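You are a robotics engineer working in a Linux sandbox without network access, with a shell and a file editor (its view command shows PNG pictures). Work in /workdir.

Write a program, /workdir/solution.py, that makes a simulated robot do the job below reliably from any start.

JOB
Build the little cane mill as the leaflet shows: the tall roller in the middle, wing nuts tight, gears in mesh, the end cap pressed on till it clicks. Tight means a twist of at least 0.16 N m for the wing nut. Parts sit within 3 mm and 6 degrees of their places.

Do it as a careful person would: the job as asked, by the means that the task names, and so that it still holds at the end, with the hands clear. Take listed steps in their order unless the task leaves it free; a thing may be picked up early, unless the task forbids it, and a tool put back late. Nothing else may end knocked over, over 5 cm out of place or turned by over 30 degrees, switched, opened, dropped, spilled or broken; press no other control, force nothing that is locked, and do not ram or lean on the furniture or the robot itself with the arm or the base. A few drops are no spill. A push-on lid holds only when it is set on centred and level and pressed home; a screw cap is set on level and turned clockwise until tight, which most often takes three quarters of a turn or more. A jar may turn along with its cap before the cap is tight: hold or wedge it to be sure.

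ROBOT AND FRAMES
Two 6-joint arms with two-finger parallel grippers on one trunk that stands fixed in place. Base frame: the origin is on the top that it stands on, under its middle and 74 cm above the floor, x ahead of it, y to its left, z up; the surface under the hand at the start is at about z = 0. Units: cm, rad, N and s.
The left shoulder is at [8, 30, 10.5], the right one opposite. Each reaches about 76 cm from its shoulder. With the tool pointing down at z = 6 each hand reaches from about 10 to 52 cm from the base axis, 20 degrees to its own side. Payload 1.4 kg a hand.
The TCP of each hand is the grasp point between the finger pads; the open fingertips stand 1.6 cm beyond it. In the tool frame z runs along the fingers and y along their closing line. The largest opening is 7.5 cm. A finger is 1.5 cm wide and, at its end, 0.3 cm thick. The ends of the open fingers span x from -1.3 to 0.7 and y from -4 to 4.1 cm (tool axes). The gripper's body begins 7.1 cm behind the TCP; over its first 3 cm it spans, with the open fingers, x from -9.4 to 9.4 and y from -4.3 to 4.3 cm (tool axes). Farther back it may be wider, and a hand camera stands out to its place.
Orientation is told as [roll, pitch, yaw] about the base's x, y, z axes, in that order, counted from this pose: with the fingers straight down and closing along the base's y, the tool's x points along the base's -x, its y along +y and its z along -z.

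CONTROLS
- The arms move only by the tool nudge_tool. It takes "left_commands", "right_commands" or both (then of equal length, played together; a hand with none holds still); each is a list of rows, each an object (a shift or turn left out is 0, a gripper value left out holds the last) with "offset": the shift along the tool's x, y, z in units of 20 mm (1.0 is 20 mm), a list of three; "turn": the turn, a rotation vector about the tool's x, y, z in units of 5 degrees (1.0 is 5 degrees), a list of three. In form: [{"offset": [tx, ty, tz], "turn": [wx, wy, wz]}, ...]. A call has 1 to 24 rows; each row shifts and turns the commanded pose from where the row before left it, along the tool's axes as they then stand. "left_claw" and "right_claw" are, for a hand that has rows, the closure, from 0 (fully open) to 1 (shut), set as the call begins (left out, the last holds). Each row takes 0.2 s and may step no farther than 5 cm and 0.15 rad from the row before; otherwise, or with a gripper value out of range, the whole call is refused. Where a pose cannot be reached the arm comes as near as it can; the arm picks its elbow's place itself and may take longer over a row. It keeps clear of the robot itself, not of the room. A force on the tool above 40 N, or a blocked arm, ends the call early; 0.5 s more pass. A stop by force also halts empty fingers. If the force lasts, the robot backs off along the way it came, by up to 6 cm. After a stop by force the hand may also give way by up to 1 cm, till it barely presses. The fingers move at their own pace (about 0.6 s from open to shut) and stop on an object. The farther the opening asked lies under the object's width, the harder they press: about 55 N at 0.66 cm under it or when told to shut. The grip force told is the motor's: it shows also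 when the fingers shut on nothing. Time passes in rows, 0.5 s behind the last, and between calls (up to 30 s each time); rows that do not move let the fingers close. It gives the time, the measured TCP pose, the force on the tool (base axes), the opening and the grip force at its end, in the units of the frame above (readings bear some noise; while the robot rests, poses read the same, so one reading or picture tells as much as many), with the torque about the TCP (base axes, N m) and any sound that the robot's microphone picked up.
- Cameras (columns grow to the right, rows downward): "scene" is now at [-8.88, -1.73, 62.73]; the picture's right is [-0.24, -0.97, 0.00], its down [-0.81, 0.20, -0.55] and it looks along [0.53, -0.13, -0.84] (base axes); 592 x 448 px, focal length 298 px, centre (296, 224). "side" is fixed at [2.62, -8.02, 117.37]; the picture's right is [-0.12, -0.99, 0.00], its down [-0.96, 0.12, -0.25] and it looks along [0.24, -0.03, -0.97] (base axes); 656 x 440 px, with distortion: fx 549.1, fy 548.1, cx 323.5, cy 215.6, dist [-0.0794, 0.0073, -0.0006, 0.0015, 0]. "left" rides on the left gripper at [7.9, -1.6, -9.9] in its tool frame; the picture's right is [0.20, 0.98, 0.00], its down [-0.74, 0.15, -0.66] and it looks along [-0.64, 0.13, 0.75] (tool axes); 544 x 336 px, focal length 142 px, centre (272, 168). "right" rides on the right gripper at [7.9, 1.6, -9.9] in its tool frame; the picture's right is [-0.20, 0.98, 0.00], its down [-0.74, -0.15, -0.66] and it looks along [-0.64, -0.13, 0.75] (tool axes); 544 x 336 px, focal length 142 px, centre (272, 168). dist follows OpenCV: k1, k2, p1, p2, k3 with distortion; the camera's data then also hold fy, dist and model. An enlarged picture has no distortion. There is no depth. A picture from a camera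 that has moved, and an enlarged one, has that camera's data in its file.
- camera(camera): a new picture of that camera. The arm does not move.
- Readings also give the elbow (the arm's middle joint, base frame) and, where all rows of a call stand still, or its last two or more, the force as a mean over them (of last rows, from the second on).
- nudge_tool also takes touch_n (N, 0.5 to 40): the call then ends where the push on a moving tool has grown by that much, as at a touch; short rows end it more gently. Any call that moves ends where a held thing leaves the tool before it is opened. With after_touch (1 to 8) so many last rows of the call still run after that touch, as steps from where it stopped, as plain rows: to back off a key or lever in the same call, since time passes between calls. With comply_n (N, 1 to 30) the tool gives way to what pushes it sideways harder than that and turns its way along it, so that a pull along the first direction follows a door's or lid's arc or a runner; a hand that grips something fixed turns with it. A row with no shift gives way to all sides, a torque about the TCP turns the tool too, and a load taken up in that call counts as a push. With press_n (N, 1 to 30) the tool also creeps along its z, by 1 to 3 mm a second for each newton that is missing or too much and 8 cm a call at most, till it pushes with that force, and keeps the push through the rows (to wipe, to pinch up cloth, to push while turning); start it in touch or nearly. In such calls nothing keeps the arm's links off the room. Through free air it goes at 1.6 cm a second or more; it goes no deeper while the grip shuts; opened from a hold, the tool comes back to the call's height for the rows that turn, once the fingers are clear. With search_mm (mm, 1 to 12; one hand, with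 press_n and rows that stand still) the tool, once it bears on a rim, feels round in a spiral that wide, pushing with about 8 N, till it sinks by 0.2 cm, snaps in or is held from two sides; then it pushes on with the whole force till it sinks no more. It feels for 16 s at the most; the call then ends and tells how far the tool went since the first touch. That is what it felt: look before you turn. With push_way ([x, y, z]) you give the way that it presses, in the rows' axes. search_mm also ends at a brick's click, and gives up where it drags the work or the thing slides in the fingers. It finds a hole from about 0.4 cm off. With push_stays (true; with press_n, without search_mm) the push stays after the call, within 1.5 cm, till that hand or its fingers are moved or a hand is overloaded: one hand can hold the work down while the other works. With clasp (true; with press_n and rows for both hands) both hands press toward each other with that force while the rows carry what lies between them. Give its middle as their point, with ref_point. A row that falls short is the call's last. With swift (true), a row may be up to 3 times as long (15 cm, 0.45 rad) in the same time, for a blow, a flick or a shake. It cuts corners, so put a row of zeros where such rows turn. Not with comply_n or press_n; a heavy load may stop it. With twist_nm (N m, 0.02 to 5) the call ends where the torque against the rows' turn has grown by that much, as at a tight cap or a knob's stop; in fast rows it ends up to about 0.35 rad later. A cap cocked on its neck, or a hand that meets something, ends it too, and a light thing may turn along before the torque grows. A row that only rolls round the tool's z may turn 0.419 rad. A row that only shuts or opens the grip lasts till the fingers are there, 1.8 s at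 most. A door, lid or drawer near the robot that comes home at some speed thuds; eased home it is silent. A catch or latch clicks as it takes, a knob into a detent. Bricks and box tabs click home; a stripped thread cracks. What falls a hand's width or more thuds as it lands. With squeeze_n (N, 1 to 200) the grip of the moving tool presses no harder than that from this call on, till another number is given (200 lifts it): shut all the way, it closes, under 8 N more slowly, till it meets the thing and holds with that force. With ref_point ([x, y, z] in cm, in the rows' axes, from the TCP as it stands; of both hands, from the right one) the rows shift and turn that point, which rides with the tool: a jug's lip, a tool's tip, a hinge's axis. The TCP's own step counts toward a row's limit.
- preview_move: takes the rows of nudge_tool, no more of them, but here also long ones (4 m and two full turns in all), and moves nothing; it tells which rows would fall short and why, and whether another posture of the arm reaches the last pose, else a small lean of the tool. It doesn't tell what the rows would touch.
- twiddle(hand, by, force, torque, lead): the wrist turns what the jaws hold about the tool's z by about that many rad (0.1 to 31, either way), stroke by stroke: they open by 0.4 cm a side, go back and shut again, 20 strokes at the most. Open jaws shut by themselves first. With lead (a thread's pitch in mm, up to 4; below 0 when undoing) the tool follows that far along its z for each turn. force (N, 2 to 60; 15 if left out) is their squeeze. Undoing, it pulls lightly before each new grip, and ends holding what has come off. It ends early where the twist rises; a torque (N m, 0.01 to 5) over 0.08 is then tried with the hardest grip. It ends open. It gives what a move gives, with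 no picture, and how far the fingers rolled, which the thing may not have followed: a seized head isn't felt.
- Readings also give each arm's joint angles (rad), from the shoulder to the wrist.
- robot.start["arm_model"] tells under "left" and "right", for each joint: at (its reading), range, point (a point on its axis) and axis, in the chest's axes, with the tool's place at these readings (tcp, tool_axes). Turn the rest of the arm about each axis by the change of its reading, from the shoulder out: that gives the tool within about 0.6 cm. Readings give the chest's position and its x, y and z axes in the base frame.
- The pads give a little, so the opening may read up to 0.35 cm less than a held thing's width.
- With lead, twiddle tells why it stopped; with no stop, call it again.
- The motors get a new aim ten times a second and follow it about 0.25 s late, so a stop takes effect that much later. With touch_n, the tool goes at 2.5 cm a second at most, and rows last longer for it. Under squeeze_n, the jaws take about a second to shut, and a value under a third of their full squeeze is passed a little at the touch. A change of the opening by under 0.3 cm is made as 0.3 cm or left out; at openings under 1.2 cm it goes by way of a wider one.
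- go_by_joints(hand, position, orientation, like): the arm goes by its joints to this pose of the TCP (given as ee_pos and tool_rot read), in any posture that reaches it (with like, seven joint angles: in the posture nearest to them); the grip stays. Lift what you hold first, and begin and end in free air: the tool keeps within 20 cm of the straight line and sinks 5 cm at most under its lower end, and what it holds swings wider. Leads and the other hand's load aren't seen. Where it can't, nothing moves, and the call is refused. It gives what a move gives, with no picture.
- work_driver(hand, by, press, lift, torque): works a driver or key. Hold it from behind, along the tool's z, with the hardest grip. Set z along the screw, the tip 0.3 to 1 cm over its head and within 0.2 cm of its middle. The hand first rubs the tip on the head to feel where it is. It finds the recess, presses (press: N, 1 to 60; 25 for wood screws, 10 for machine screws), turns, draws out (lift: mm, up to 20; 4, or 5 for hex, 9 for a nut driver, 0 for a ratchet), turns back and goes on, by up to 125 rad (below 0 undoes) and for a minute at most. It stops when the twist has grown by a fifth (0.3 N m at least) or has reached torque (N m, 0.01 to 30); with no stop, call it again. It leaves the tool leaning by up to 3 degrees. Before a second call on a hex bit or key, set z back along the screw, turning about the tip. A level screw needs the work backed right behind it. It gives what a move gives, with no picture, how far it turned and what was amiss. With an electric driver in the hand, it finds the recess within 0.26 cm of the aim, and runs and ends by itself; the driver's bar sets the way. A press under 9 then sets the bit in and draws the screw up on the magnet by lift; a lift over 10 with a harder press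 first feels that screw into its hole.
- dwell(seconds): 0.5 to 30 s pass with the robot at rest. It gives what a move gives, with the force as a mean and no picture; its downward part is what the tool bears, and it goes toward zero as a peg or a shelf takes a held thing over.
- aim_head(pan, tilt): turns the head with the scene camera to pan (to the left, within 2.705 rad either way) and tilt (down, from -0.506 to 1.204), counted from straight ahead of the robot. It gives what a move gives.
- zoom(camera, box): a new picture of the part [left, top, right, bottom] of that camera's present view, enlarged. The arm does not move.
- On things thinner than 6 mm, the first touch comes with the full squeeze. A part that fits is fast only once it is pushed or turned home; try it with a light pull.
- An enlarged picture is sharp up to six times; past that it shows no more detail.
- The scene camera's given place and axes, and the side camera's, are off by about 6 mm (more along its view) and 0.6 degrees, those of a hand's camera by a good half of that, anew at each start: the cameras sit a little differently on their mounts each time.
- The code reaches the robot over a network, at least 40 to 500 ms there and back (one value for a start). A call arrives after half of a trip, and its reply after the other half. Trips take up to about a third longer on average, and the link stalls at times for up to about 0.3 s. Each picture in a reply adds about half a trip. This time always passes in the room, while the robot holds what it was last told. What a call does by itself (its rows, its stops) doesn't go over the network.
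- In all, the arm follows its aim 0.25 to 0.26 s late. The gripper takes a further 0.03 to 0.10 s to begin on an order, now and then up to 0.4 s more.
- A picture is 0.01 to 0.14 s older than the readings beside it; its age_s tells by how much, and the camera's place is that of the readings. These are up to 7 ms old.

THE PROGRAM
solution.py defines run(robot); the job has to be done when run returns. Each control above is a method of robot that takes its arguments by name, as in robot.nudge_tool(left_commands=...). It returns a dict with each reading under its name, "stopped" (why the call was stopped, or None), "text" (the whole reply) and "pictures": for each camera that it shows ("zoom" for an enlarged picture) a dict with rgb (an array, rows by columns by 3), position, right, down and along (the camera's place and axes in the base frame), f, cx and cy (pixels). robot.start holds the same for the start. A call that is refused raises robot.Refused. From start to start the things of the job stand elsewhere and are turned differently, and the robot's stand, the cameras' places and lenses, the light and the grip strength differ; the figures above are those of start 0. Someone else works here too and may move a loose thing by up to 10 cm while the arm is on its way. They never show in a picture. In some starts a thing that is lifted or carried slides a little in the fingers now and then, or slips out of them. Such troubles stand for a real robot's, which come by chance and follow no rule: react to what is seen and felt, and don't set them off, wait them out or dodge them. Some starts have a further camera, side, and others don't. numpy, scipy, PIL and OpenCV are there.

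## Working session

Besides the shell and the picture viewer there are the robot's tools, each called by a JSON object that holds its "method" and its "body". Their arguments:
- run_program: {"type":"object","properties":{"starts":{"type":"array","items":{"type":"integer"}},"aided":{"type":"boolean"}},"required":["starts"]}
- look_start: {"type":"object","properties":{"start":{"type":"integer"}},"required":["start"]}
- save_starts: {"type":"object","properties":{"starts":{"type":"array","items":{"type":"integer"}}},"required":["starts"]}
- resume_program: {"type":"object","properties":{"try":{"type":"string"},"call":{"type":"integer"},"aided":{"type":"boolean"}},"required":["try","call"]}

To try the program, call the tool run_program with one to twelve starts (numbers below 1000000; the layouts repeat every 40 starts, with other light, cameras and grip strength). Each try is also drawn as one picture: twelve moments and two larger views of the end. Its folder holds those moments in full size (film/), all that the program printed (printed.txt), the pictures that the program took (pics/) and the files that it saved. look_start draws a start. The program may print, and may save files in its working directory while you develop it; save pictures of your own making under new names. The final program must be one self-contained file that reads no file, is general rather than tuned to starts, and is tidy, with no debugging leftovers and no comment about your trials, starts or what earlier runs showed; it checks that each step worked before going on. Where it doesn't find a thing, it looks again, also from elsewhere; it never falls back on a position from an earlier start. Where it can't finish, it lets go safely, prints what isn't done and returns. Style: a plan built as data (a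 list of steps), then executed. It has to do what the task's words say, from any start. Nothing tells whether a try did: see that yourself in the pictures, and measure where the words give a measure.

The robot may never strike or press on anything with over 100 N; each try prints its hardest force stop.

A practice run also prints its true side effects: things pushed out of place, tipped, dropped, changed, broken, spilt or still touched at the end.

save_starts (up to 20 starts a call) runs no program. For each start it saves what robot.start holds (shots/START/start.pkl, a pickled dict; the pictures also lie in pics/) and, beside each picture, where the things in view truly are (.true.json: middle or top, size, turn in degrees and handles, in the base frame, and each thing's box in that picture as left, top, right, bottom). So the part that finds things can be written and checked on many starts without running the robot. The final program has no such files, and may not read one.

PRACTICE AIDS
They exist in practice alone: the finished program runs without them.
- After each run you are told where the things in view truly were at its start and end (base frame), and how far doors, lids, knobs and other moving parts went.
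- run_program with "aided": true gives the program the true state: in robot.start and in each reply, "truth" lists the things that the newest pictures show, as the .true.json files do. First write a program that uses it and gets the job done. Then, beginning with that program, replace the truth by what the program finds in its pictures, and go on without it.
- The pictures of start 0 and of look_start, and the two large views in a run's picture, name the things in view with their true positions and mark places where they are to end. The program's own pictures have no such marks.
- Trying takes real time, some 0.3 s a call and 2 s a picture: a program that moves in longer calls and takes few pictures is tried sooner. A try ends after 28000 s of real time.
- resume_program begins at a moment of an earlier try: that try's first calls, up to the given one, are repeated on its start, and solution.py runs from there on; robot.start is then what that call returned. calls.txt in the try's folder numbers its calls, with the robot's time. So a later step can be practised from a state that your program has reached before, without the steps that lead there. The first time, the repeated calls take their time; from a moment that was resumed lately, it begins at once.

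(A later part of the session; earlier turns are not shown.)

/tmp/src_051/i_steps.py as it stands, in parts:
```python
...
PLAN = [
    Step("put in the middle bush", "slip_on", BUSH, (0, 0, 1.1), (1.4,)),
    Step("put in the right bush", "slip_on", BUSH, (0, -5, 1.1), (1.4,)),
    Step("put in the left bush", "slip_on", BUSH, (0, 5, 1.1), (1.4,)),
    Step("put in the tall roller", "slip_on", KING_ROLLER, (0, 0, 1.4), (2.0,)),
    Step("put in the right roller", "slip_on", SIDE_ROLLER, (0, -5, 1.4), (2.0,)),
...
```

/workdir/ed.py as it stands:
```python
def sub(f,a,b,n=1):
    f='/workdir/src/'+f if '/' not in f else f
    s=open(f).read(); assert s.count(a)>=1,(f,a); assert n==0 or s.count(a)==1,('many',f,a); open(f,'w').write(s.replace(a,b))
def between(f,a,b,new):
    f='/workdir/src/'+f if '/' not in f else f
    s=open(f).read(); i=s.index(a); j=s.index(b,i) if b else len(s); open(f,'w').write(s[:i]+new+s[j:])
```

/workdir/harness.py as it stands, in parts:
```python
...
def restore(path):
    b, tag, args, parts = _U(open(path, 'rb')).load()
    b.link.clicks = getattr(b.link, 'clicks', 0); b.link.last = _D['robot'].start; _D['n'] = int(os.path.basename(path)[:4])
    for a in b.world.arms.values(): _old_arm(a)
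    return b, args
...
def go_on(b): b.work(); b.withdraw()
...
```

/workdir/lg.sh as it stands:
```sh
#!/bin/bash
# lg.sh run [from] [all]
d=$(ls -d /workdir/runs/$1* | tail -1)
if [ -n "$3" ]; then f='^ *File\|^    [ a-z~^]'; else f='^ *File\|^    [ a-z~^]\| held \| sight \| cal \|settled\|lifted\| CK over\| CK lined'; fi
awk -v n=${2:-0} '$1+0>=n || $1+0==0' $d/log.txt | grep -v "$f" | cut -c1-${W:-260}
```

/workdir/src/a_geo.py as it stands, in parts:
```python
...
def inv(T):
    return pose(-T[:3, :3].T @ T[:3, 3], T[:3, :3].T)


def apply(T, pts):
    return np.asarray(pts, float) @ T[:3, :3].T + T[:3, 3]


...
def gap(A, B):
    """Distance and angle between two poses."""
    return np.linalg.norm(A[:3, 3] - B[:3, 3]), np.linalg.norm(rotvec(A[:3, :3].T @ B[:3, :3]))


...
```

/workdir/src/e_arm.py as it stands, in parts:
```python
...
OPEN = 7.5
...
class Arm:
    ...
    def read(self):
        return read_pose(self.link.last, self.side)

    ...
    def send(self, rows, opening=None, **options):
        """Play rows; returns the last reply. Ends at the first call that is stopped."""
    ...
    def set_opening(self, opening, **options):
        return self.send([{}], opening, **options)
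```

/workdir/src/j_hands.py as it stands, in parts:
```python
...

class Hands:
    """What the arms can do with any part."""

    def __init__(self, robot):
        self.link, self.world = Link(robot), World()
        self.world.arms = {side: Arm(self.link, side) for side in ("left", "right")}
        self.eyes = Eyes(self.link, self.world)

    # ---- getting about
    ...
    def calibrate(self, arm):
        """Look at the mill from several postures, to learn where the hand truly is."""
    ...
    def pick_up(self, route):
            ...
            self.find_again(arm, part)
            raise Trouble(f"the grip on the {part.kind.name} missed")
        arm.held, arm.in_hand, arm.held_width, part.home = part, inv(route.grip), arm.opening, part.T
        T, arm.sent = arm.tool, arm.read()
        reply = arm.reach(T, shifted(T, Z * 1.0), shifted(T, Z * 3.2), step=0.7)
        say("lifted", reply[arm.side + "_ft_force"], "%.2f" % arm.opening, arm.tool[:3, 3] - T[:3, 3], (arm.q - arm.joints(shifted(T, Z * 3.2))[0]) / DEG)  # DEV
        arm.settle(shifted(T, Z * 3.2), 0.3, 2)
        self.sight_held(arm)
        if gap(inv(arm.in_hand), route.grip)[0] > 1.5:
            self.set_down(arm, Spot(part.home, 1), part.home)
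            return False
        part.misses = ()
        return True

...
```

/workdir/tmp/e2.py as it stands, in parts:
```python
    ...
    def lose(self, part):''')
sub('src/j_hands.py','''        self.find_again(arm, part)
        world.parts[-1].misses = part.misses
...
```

```bash
cd /workdir && cat > tmp/e3.py <<'EOF'
exec(open('ed.py').read())
sub('src/j_hands.py','''        if gap(inv(arm.in_hand), route.grip)[0] > 1.5:
''','''        if not well_held(arm):
''')
sub('src/j_hands.py','''class Hands:''','''def well_held(arm):
    """Whether the pads still lie on one of the held part's holds."""
    points = [hold.point for hold in arm.held.kind.holds if abs(hold.width - arm.held_width) < 0.6]
    return np.linalg.norm(apply(arm.in_hand, points) - (-0.2, 0, 0.75), axis=1).min() < 1.4


class Hands:''')
EOF
python3 tmp/e3.py; cat > exp/go.py <<'EOF'
def experiment(robot):
    words = open('/workdir/exp/ck.txt').read().split()
    b, args = restore(words[0])
    if len(words) > 1: del PLAN[int(words[1]):]
    for arm in b.world.arms.values():
        if arm.mount_doubt == 1.0 and not arm.held and len(words) > 2:
            arm.set_opening(OPEN); arm.send([{}, {}]); b.calibrate(arm)
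    go_on(b)
EOF
python3 build.py dev exp/go.py; W=170 ./lg.sh 052_start247 0 all | grep -n "CK step\|TROUBLE\|lifted\|route" | head -24; ls runs/052_start250/ck | tail -22 | head -8 | tr '\n' ' '; ls runs/052_start256/ck | tail -26 | tr '\n' ' '; echo "/workdir/runs/052_start254/ck/0755.pkl 11 cal" > exp/ck.txt
```

```text
3005 lines
60: 101  374 CK step put in the middle bush
61: 101  378 route put in the middle bush left 2.3 [-15.07  14.88  -0.14] tilt 2 w 2.80 lean 12 [0.   0.28 3.22]
65: 116  405 lifted [1.3, -0.1, -1.8] 2.64 [0.05 0.07 3.19] [ 0.25  0.05 -0.01  0.05  0.05  0.07]
81: 144  456 CK step put in the right bush
82: 144  457 route put in the right bush left 2.7 [ 8.82 38.11  1.14] tilt 0 w 2.80 lean 20 [0.   0.5  3.15]
86: 157  479 lifted [-0.5, -0.7, -1.3] 2.60 [-0.07  0.18  3.01] [ 0.29  0.19  0.17 -0.13  0.03  0.16]
102: 187  531 CK step put in the left bush
103: 187  532 route put in the left bush left 2.2 [-0.79 21.1   1.1 ] tilt 0 w 2.80 lean 10 [0.   0.28 3.22]
107: 198  547 lifted [0.6, -0.6, -0.9] 2.67 [-0.04  0.09  3.24] [ 0.14 -0.17  0.1   0.07 -0.    0.02]
125: 235  605 CK step put in the tall roller
126: 235  608 route put in the tall roller left 1.5 [14.06 19.98  7.54] tilt 0 w 4.65 lean 20 [0.   0.3  5.72]
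130: 246  635 lifted [-3.5, 0.1, -5.9] 4.62 [-0.05 -0.29  3.57] [-0.05 -0.4   0.23 -0.18  1.04  0.03]
141: 250  647 TROUBLE the king roller in the hand can't be made out 
142: 250  647 CK step put in the tall roller
153: 257  702 TROUBLE the king roller in the hand can't be made out 
154: 257  702 CK step put in the tall roller
165: 263  765 TROUBLE the king roller in the hand can't be made out 
166: 263  765 CK step put in the tall roller
177: 269  831 TROUBLE the king roller in the hand can't be made out 
178: 269  831 CK step put in the tall roller
189: 275  888 TROUBLE the king roller in the hand can't be made out 
190: 275  888 CK step put in the tall roller
201: 281  951 TROUBLE the king roller in the hand can't be made out 
202: 281  951 CK step put in the tall roller
1184.pkl 1250.pkl 1272.pkl 1283.pkl 1301.pkl 1338.pkl 1352.pkl 1367.pkl 1354.pkl 1363.pkl 1376.pkl 1443.pkl 1466.pkl 1568.pkl 1594.pkl 1604.pkl 1622.pkl 1648.pkl 1665.pkl 1680.pkl 1726.pkl 1749.pkl 1764.pkl 1774.pkl 1792.pkl 1802.pkl 1818.pkl 1828.pkl 1846.pkl 1856.pkl 1873.pkl 1883.pkl 1903.pkl 1914.pkl 
```

{"method": "resume_program", "body": {"try": "052_start254", "call": 755, "aided": true}}

```text
start 254: the program ran to its end; ended at 1325 s after 110 calls; force stops 0; side effects: none; picture: runs/055_start254/film.png
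truly, at the start (base frame, cm): bronze bush middle [34.0, 29.5, 2.4], turned -46.0 degrees; side roller middle [57.0, 23.8, 2.8], turned -107.0 degrees; iron gear middle [42.9, -31.8, 2.4], turned 122.0 degrees; bronze bush middle [14.5, -8.8, 1.2], turned 40.0 degrees; king roller middle [46.5, 8.0, 8.9], turned -90.0 degrees; iron gear middle [46.5, -41.0, 2.4], turned -90.0 degrees; bronze bush middle [22.3, 14.6, 2.4], turned -172.0 degrees; side roller middle [50.9, 16.1, 7.1], turned 129.0 degrees; iron gear middle [43.6, -49.3, 2.4], turned 147.0 degrees; spacer tube middle [27.0, 16.0, 5.0], turned -90.0 degrees; spacer tube middle [27.0, 8.0, 5.0], turned -90.0 degrees; bridge plate middle [47.5, -12.0, 2.5], turned -90.0 degrees; mill crank middle [36.5, -40.7, 4.7], turned -90.0 degrees; wing nut middle [20.6, -36.8, 2.3], turned 70.0 degrees; wing nut middle [18.7, -44.0, 1.3], turned -38.0 degrees; end cap middle [30.2, -57.4, 0.8], turned -156.0 degrees
truly, at the end (base frame, cm): side roller middle [32.5, -7.0, 8.5], turned -98.0 degrees; iron gear middle [42.9, -31.8, 2.4], turned 122.0 degrees; king roller middle [32.5, -11.9, 10.2], turned 135.0 degrees; iron gear middle [46.5, -41.0, 2.4], turned -90.0 degrees; side roller middle [32.5, -17.0, 8.5], turned 174.0 degrees; iron gear middle [43.6, -49.3, 2.4], turned 147.0 degrees; spacer tube middle [32.6, -1.2, 7.6], turned -105.0 degrees; spacer tube middle [32.6, -22.8, 7.5], turned -133.0 degrees; bridge plate middle [32.5, -12.0, 11.8], turned -90.0 degrees; mill crank middle [36.5, -40.7, 4.7], turned -90.0 degrees; wing nut middle [27.2, -33.4, 2.0], turned 61.0 degrees; wing nut middle [32.5, -22.8, 13.3], turned 33.0 degrees; end cap middle [30.2, -57.4, 0.8], turned -156.0 degrees
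```

```bash
cd /workdir && W=200 ./lg.sh 055 0 | grep -v "still\|misfits"
```

```text
 762   15 fingers left 0.64 [-0.21 -0.19  0.21  0.06  0.01 -0.48]
 775   49 errors [-0.12 -0.64  0.18  0.28 -1.15 -0.06 -0.14  0.37  0.4   0.53 -0.71  1.77  0.6   0.79 -0.22  0.35  0.37 -0.2   0.8   0.32  0.08]
 782   67 fingers right 0.64 [ 0.31  0.17  0.81 -0.1  -0.04  0.37]
 800  124 errors [-0.64 -0.5  -0.63 -0.1  -0.94 -0.1  -0.24  0.15 -0.02  0.52 -0.22  1.13 -1.26 -0.92 -0.5   0.06  0.24  0.71  0.48  0.34  0.17]
 800  124 CK step tighten the right wing nut
 805  135 seen wing nut [0.49 0.55] [0.49 0.   0.5 ] [434, 0, 26] place [-0.03  0.06 -0.13] [-0.12  0.27  0.12] tool [0.   0.05 0.1 ] 0.4
 807  156 stroke 428..296 w 1.56 h 0.75 [-0.18, 0.02, 0.09] 
 809  177 stroke 409..297 w 4.08 h 0.72 [0.09, 0.24, 0.11] 
 812  199 stroke 409..297 w 1.56 h 0.68 [0.02, -0.23, 0.07] 
 815  224 stroke 432..297 w 1.56 h 0.63 [-0.07, -0.19, 0.1] 
 817  246 stroke 409..297 w 4.08 h 0.59 [0.22, -0.46, 0.03] 
 819  266 stroke 409..296 w 1.56 h 0.55 [-0.04, -0.08, 0.1] 
 822  288 stroke 431..297 w 1.56 h 0.50 [0.17, -0.05, 0.08] 
 825  308 stroke 409..297 w 4.08 h 0.47 [0.14, -0.03, 0.08] 
 828  331 stroke 410..297 w 1.56 h 0.43 [0.14, -0.25, 0.06] 
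 830  353 stroke 432..297 w 1.56 h 0.38 [0.05, 0.04, 0.06] 
 833  375 stroke 409..297 w 4.08 h 0.34 [0.07, 0.07, 0.05] 
 835  394 stroke 409..297 w 1.56 h 0.30 [0.06, -0.27, 0.07] 
 837  416 stroke 432..297 w 1.56 h 0.25 [0.17, -0.2, 0.03] 
 840  441 stroke 409..297 w 4.08 h 0.22 [0.23, -0.48, 0.06] 
 842  467 stroke 409..297 w 1.56 h 0.18 [0.17, -0.25, 0.08] 
 844  494 stroke 432..297 w 1.56 h 0.13 [0.02, -0.08, 0.05] 
 846  518 stroke 409..297 w 4.08 h 0.09 [0.4, -0.56, 0.08] 
 849  556 stroke 410..297 w 1.56 h 0.05 [-0.06, -0.08, 0.08] 
 852  587   stop stopped in row 11 (right hand): the torque grew by the amount asked; the commanded pose is now the measured one [-0.1, -0.05, -0.07] 377
 853  594   stop  [-0.21, -0.1, 0.33] 374
 854  602 stroke 432..369 w 1.56 h 0.03 [-0.2, 0.08, 0.47] 
 860  617 seen wing nut [0.46 0.45] [0.46 0.53 0.  ] [396, 377, 0] place [-0.03  0.01 -0.07] [-1.93  0.02  0.64] tool [ 0.13 -0.04 -0.16] 0.1
 861  618 TRUE [([27.2, -33.4, 2.0], 61.0, 125), ([32.5, -22.8, 13.3], 33.0, 0)]
 863  621 mill 0.65 [257, 118] [-0.05  0.01 -0.  ] -0.11
 865  627 END
```

```bash
cd /workdir && cat exp/go.py && cat exp/ck.txt && wc -l src/*.py && ls runs | tail -20 && cat lg.sh
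```

```text
def experiment(robot):
    words = open('/workdir/exp/ck.txt').read().split()
    b, args = restore(words[0])
    if len(words) > 1: del PLAN[int(words[1]):]
    for arm in b.world.arms.values():
        if arm.mount_doubt == 1.0 and not arm.held and len(words) > 2:
            arm.set_opening(OPEN); arm.send([{}, {}]); b.calibrate(arm)
    go_on(b)
/workdir/runs/052_start254/ck/0755.pkl 11 cal
   182 src/a_geo.py
   156 src/b_shape.py
   270 src/c_fit.py
   284 src/d_kit.py
   327 src/e_arm.py
   199 src/f_world.py
   410 src/g_eyes.py
   277 src/h_plan.py
    40 src/i_steps.py
   463 src/j_hands.py
   324 src/k_build.py
  2932 total
052_start248
052_start250
052_start252
052_start254
052_start256
052_start257
053_start254
054_start218
054_start224
054_start234
054_start235
054_start245
054_start247
054_start248
054_start250
054_start252
054_start254
054_start256
054_start257
055_start254
#!/bin/bash
# lg.sh run [from] [all]
d=$(ls -d /workdir/runs/$1* | tail -1)
if [ -n "$3" ]; then f='^ *File\|^    [ a-z~^]'; else f='^ *File\|^    [ a-z~^]\| held \| sight \| cal \|settled\|lifted\| CK over\| CK lined'; fi
awk -v n=${2:-0} '$1+0>=n || $1+0==0' $d/log.txt | grep -v "$f" | cut -c1-${W:-260}
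```

```bash
cd /workdir && cat src/k_build.py
```

```text
# ---------------------------------------------------------------- building the mill

ATTEMPTS = 8


def arc(start, end, step):
    """Angles from start to end, closer together at both ends."""
    count = math.ceil(abs(end - start) / step) + 1
    speed = np.minimum(np.minimum(np.arange(count) + 1, np.arange(count, 0, -1)) / 2, 1)
    return start + (end - start) * np.cumsum(speed) / speed.sum()


def sits_right(T, seat):
    return gap(T, seat)[0] < 0.45 and angle_between(T[:3, 2], Z) < 7 * DEG


class Builder(Hands):
    """The skills that the plan's steps name."""

    def seat_of(self, step):
        return self.world.mill @ pose(step.seat, rot(Z * step.heading * DEG))

    def fetch(self, step, goals):
        """Get a part for the step into a hand, gripped so that it can go to one of the goals, and bring it over that."""
        for _ in range(12):
            parts = self.world.loose(step.kind)
            if not parts:
                raise Trouble(f"no {step.kind.name} is in sight")
            in_the_way = [p for p in parts if np.linalg.norm(p.T[:2, 3] - goals[0].T[:2, 3]) < 2.0]
            route = (cheapest(Route(self.world, part, goals) for part in in_the_way or parts)
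                     or cheapest(route for part in parts for route in clearing_routes(self.world, part)))
            if route: say("route", step.name, route.arm.side, "%.1f" % route.cost, route.part.middle, "tilt %.0f" % (route.part.tilt / DEG), "w %.2f" % route.width, "lean %.0f" % (angle_between((route.start @ route.grip)[:3, 2], -Z) / DEG), route.grip[:3, 3])  # DEV
            if not route:
                self.shove(parts)
            elif self.pick_up(route):
                if in_the_way:
                    route.part.home = None
                    self.rise(route.arm)
                spot, T = self.carry(route)
                if spot in goals:
                    checkpoint(self, "over", step, route.arm.side, spot, T)  # DEV
                    return route.arm, spot, T
                self.set_down(route.arm, spot, T)
        raise Trouble(f"the {step.kind.name} can't be gripped the right way")

    def leave(self, arm, seat):
        """Let the held part go in its seat, and see that it sits there."""
        part = arm.held
        self.let_go(arm)
        part.T = seat
        seen = self.sight_seated(arm, part)
        say("TRUE", truths(part.kind.name.split()[-1]))  # DEV
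        if seen is not None and not sits_right(seen, seat):
            part.T = seen
            raise Trouble(f"the {part.kind.name} doesn't sit right")
        part.T = part.seat = seat if seen is None else seat @ spin(rotvec(inv(seat) @ seen)[2])

    def set_on(self, step, most):
        """Fetch a round part and lower it into its seat. Returns the arm, which still holds it, and the seat."""
        top = step.ledges[0] + HOVER
        arm, _, seat = self.fetch(step, [Spot(self.seat_of(step), 24, ((0, 0), (top / 2, 0), (top, 0)), socket=True)])
        return arm, self.put_in(arm, seat, step.ledges, most=most)

    def slip_on(self, step):
        self.leave(*self.set_on(step, step.push))

    def press_on(self, step):
        """Set the cap on and press ever harder till it clicks."""
        clicks = self.link.clicks
        arm, seat = self.set_on(step, 6.0)
        for force in np.arange(6.0, step.push + 1, 3.0):
            if self.link.clicks == clicks:
                reply = arm.reach(shifted(seat, -0.2 * Z) @ inv(arm.in_hand), force=force, step=0.3)
                say("   press %.0f" % force, self.height_over(arm, seat), reply[arm.side + "_ft_force"], extra(reply))  # DEV
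        if self.link.clicks == clicks:
            raise Trouble("the end cap doesn't click")
        self.leave(arm, seat)

    def over_shaft(self, seat, roller, height):
        """The seat, moved to where the roller's shaft is seen at that height."""
        along = height - roller.seat[2, 3]
        return lambda: shifted(seat, (apply(roller.T, Z * along) - seat[:3, 3]) * (1, 1, 0))

    def lay_bridge(self, step):
        """Thread the bridge on the tall shaft, then on the other shafts and the studs."""
        pause, top = 3.7, step.ledges[0] + HOVER
        arm, spot, seat = self.fetch(step, [
            Spot(self.seat_of(step), 2, ((0, 0), (pause, 0), (pause, turn * DEG), (top, turn * DEG)), socket=True, cost=abs(turn) / 30)
            for turn in range(-60, 61, 15)])
        rollers, halfway = self.world.seated(KING_ROLLER, SIDE_ROLLER), station(seat, *spot.way[-2])
        on_king = self.over_shaft(halfway, self.world.seated_at(seat, KING_ROLLER), 15.5)
        self.put_in(arm, halfway, np.subtract(step.ledges[:2], pause), rollers, on_king, firm=0.0)
        threaded = step.ledges[4] + 0.5
        self.put_in(arm, station(seat, threaded), np.subtract(step.ledges[2:4], threaded), rollers, most=6.0, twist=0.5 * DEG, firm=0.0)
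        self.ease_down(arm, seat, step.ledges[4], rollers)
        self.leave(arm, seat)

    def screw_on(self, step):
        """Set a wing nut on its stud's thread and give it a first turn."""
        half = 30 * DEG
        way = ((0, -half), (0, half), (step.ledges[0] + HOVER, half))
        arm, _, thread = self.fetch(step, [Spot(self.seat_of(step), 24, way, socket=True)])
        self.put_in(arm, thread @ spin(half), step.ledges)
        arm.reach(*[thread @ spin(turn) @ inv(arm.in_hand) for turn in arc(half, -half, 0.1)], force=3.0)
        self.leave(arm, thread @ spin(-half))

    def tighten(self, step):
        """Turn a wing nut down stroke by stroke, gripping two flats of its body or the tips of its wings."""
        seat = self.seat_of(step)
        nut = self.world.seated_at(seat, NUT)
        arm, grip, first, last = widest_sweep(self.world, seat, nut)
        height, wings = nut.T[2, 3] - seat[2, 3], heading((inv(seat) @ nut.T)[:3, 0])

        def at(bearing):
            return station(seat, max(height - 0.15, 0.0), bearing) @ grip

        def bearing_now():
            middle = (first + last) / 2
            return middle + wrap(heading((inv(seat) @ arm.tool @ inv(grip))[:3, 0]) - middle)

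        def next_grip():
            return max((first - (first - wings - offset * DEG) % math.pi, offset * DEG) for offset in (22.5, 90, -22.5))

        self.travel(arm, shifted(at(next_grip()[0]), 1.2 * Z), NUT_OPENING)
        seen = self.sight_seated(arm, nut, 6.0)
        if seen is not None:
            wings = heading((inv(seat) @ seen)[:3, 0])
        for stroke in range(36):
            start, offset = next_grip()
            arm.sweep([at(bearing) for bearing in arc(bearing_now(), start, 0.3)], NUT_OPENING, swift=True)
            arm.settle(at(start), 0.2, 1)
            reply = arm.sweep([at(bearing) for bearing in arc(start, last, 0.3 if height > 0.1 else 0.16)], 0.0, swift=True, twist_nm=0.25)
            if arm.opening < 1.2:
                raise Trouble("the fingers missed the wing nut")
            while (reply["stopped"] or reply[arm.side + "_torque"][2] > 0.22) and bearing_now() > last:
                say("  stop", extra(reply), reply[arm.side + "_torque"], "%.0f" % (bearing_now() / DEG))  # DEV
                reply = arm.glide(at(bearing_now() - 6 * DEG))
                if reply[arm.side + "_torque"][2] > TIGHT:
                    break
            height -= (start - bearing_now()) * THREAD_PITCH / (2 * math.pi)
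            wings = bearing_now() - offset
            nut.T = nut.seat = station(seat, max(height, 0.0), wings)
            say("stroke %.0f..%.0f w %.2f h %.2f" % (start / DEG, bearing_now() / DEG, arm.opening, height), reply[arm.side + "_torque"], extra(reply))  # DEV
            if reply[arm.side + "_torque"][2] > TIGHT:
                arm.glide(arm.tool)
                arm.set_opening(NUT_OPENING)
                arm.glide(shifted(arm.tool, Z * 1.6))
                nut.T = nut.seat = station(seat, 0.0, wings)
                seen = self.sight_seated(arm, nut, 6.0)
                say("TRUE", truths("nut"))  # DEV
                if seen is not None and seen[2, 3] > seat[2, 3] + 0.3:
                    raise Trouble("the wing nut is stuck short of the bridge")
                nut.tight = True
                return
        raise Trouble("the wing nut doesn't get tight")

    def key_on(self, step):
        """Slide a gear or the crank on the flats of its shaft, and turn it to its heading before any teeth meet."""
        seat, top = self.seat_of(step), step.ledges[0] + HOVER
        roller = self.world.seated_at(seat, KING_ROLLER, SIDE_ROLLER)
        for arm in self.world.arms.values():
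            self.park(arm)
        roller.detail = SHAFT_SHAPES[roller.kind.name]
        flats = self.eyes.find_turn(roller, roller.detail, 60) + (30 * DEG if step.kind is CRANK else 0)
        turn, pause = wrap(flats - step.heading * DEG, 60 * DEG), 0.0
        if roller.kind is SIDE_ROLLER:
            neighbour = self.eyes.find_turn(self.world.seated_at(self.world.mill, GEAR), GEAR.shape, 30)
            meshing, pause = wrap(turn + neighbour, 30 * DEG), step.ledges[1]
            seat, turn = seat @ spin(turn - meshing), meshing
        way = ((0, 0), (pause, -HEX_PLAY), (pause, HEX_PLAY), (pause, turn), (top, turn - 0.2), (top, turn + 0.2), (top, turn))
        sixths = range(-2, 4) if step.kind is CRANK else [0]
        goals = [Spot(seat @ spin(k * 60 * DEG), step.kind.turns, way, socket=True, cost=12.0 * (k != 0)) for k in sixths]
        arm, _, seat = self.fetch(step, goals)
        ledges = [ledge - pause for ledge in step.ledges if ledge > pause]
        aim = self.over_shaft(station(seat, pause, turn), roller, seat[2, 3] + step.ledges[0])
        entered = self.put_in(arm, aim(), ledges, [roller], aim, most=step.push, twist=9 * DEG, firm=0.0)
        seat = pose([*entered[:2, 3], seat[2, 3]], seat[:3, :3])
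        beyond = -math.copysign(HEX_PLAY, turn)
        arm.reach(*[station(seat, pause + 0.1, angle) @ inv(arm.in_hand) for angle in (*arc(turn, beyond, 0.1), beyond / 2, 0.0)])
        outward = 0.02 * (seat - self.world.mill)[:3, 3] * (1, 1, 0)
        if self.lower(arm, shifted(seat, outward), step.ledges, step.push, twist=5 * DEG) > 0.3:
            raise Trouble(f"the {step.kind.name} doesn't go down")
        roller.T = roller.seat = roller.seat @ spin(-turn)
        roller.detail = None
        self.leave(arm, seat)

    # ---- keeping track

    def get_ready(self):
        self.clear_the_view()
        self.eyes.find_mill()
        tiles = self.eyes.tiles()
        self.eyes.find_bystanders(tiles)
        self.eyes.survey(tiles, self.eyes.shoot_fixed)
        self.look_past_arms([1])
        checkpoint(self, "surveyed")  # DEV
        for arm in self.world.arms.values():
            self.calibrate(arm)
        self.look_closely(KINDS)
        self.eyes.sort_rollers()

    def free_hands(self):
        """Put down what the hands hold, and take them out of the way."""
        for arm in self.world.arms.values():
            made_out = False
            if arm.held:
                with suppress(Trouble):
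                    self.sight_held(arm)
                    made_out = True
            if not arm.held and arm.opening < NUT_OPENING - 0.5 and self.world.arm_clearance(arm, arm.q[None], NUT_OPENING)[0] > 0:
                arm.set_opening(NUT_OPENING)
            self.rise(arm)
            if arm.held:
                self.put_aside(arm, made_out)
        for arm in self.world.arms.values():
            self.park(arm)

    def put_aside(self, arm, made_out):
        """Lay the held part down in a free place or where it was taken from, or else as flat as the grip allows.
        If it can't be made out in the hand, feel for the ground from higher up."""
        world, part, grip = self.world, arm.held, inv(arm.in_hand)
        spots = [spot for spot in way_stations(world, part) if made_out or not spot.socket]
        if part.home is not None:
            spots.append(Spot(part.home, 1, cost=1.0))
        found = best_spot(world, arm, part, grip, arm.held_width, spots, np.zeros(len(spots)))
        if not found:
            spots = way_stations(world, part, [(tilt, tilt) for tilt in range(5, 180, 10)])
            heights = np.array([4 * apply(spot.T, part.kind.middle)[2] for spot in spots])
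            found = best_spot(world, arm, part, grip, max(arm.held_width, 1.3), spots, heights)
        if not found:
            raise Trouble(f"the {part.kind.name} can't be laid down")
        spot, T = found
        self.travel(arm, station(T, 3.0 if made_out else 6.0) @ grip)
        self.set_down(arm, spot, T)

    def check_work(self):
        """See that the mill holds all that has been put in. A part that two looks don't find there is lost."""
        for part in self.eyes.check_mill():
            arm = self.look_down_on(part.middle)
            if arm and self.eyes.is_absent(part, self.eyes.close_ups(arm)(part.middle, 2 * part.kind.shape.radius + 6)):
                self.world.lose(part)
                raise Trouble(f"the {part.kind.name} is no longer in its place")

    def look_in_seat(self, step):
        """A part that got out of the fingers over its seat may be on its way in, or in it."""
        seat, world = self.seat_of(step), self.world
        lost = [p for p in world.lost if p.kind is step.kind and np.linalg.norm((p.T - seat)[:2, 3]) < 3]
        arm = self.look_down_on(seat[:3, 3]) if lost and world.missing([step.kind]) else None
        if arm:
            views, turn = self.eyes.close_ups(arm)(seat[:3, 3], 2 * step.kind.shape.radius + 8), rotvec(inv(seat) @ lost[-1].T)[2]
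            fits = [fit_part(step.kind, views, station(seat, height, turn + more), world.covers())
                    for height in (0, *step.ledges) for more in step.kind.other_turns()]
            fit, T = max(fits, key=lambda pair: pair[0].score)
            say("in seat? %.2f" % fit.score, (inv(seat) @ T)[:3, 3], rotvec(inv(seat) @ T) / DEG)  # DEV
            if fit.score > CLEAR + 0.05:
                world.parts.append(Part(step.kind, T, T if sits_right(T, seat) else None))

    def take_stock(self, step):
        self.check_work()
        self.eyes.check_parts()
        self.look_in_seat(step)
        self.look_past_arms([0, 1])
        self.look_closely([step.kind])
        self.eyes.sort_rollers()

    def is_done(self, step):
        """Whether the step's seat is filled, and, for a nut that is to be tightened, whether that was felt."""
        there = [p for p in self.world.seated(step.kind) if np.linalg.norm((p.seat - self.seat_of(step))[:2, 3]) < 1.5]
        return bool(there) and (step.skill != "tighten" or there[0].tight)

    def to_do(self):
        return [step for step in PLAN if not self.is_done(step)]

    def work(self):
        """Do the plan's steps in their order. Where one goes wrong, clear up, look again and go on from there."""
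        failures, shaken, step = dict.fromkeys(PLAN, 0), False, PLAN[0]
        while shaken or self.to_do():
            step = (self.to_do() or [step])[0]
            checkpoint(self, "step", step)  # DEV
            if not self.world.is_open(self.seat_of(step), step.kind, self.world.seated()):
                raise Trouble(f"the way to the {step.kind.name}'s seat is closed")
            try:
                if shaken:
                    self.free_hands()
                    self.take_stock(step)
                else:
                    getattr(self, step.skill)(step)
                    self.check_work()
                shaken = False
            except Exception as mishap:
                say("TROUBLE", mishap, "" if isinstance(mishap, Trouble) else traceback.format_exc())  # DEV
                failures[step], shaken = failures[step] + 1, True
                if failures[step] == ATTEMPTS:
                    raise

    def withdraw(self):
        """End with empty hands, clear of the work; at the worst, set down what they hold right below them."""
        with suppress(Exception):
            self.free_hands()
            return
        for arm in self.world.arms.values():
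            with suppress(Trouble):
                T = arm.tool
                if arm.held:
                    arm.glide(shifted(T, Z * (TABLE - T[2, 3])), step=0.6, touch_n=8)
                arm.held = None
                arm.set_opening(min(arm.opening + 1.5, OPEN))
                arm.glide(arm.tool @ pose(-Z * APPROACH), shifted(T, 6 * Z) @ pose(-Z * APPROACH), touch_n=12)
        with suppress(Exception):
            self.free_hands()


def run(robot):
    builder = Builder(robot)
    try:
        builder.get_ready()
        builder.work()
        print("The mill is built.")
    except Exception as mishap:
        say("GAVE UP", traceback.format_exc())  # DEV
        print(f"Stopped: {mishap}. Not done: {'; '.join(step.name for step in builder.to_do())}.")
    builder.withdraw()
```

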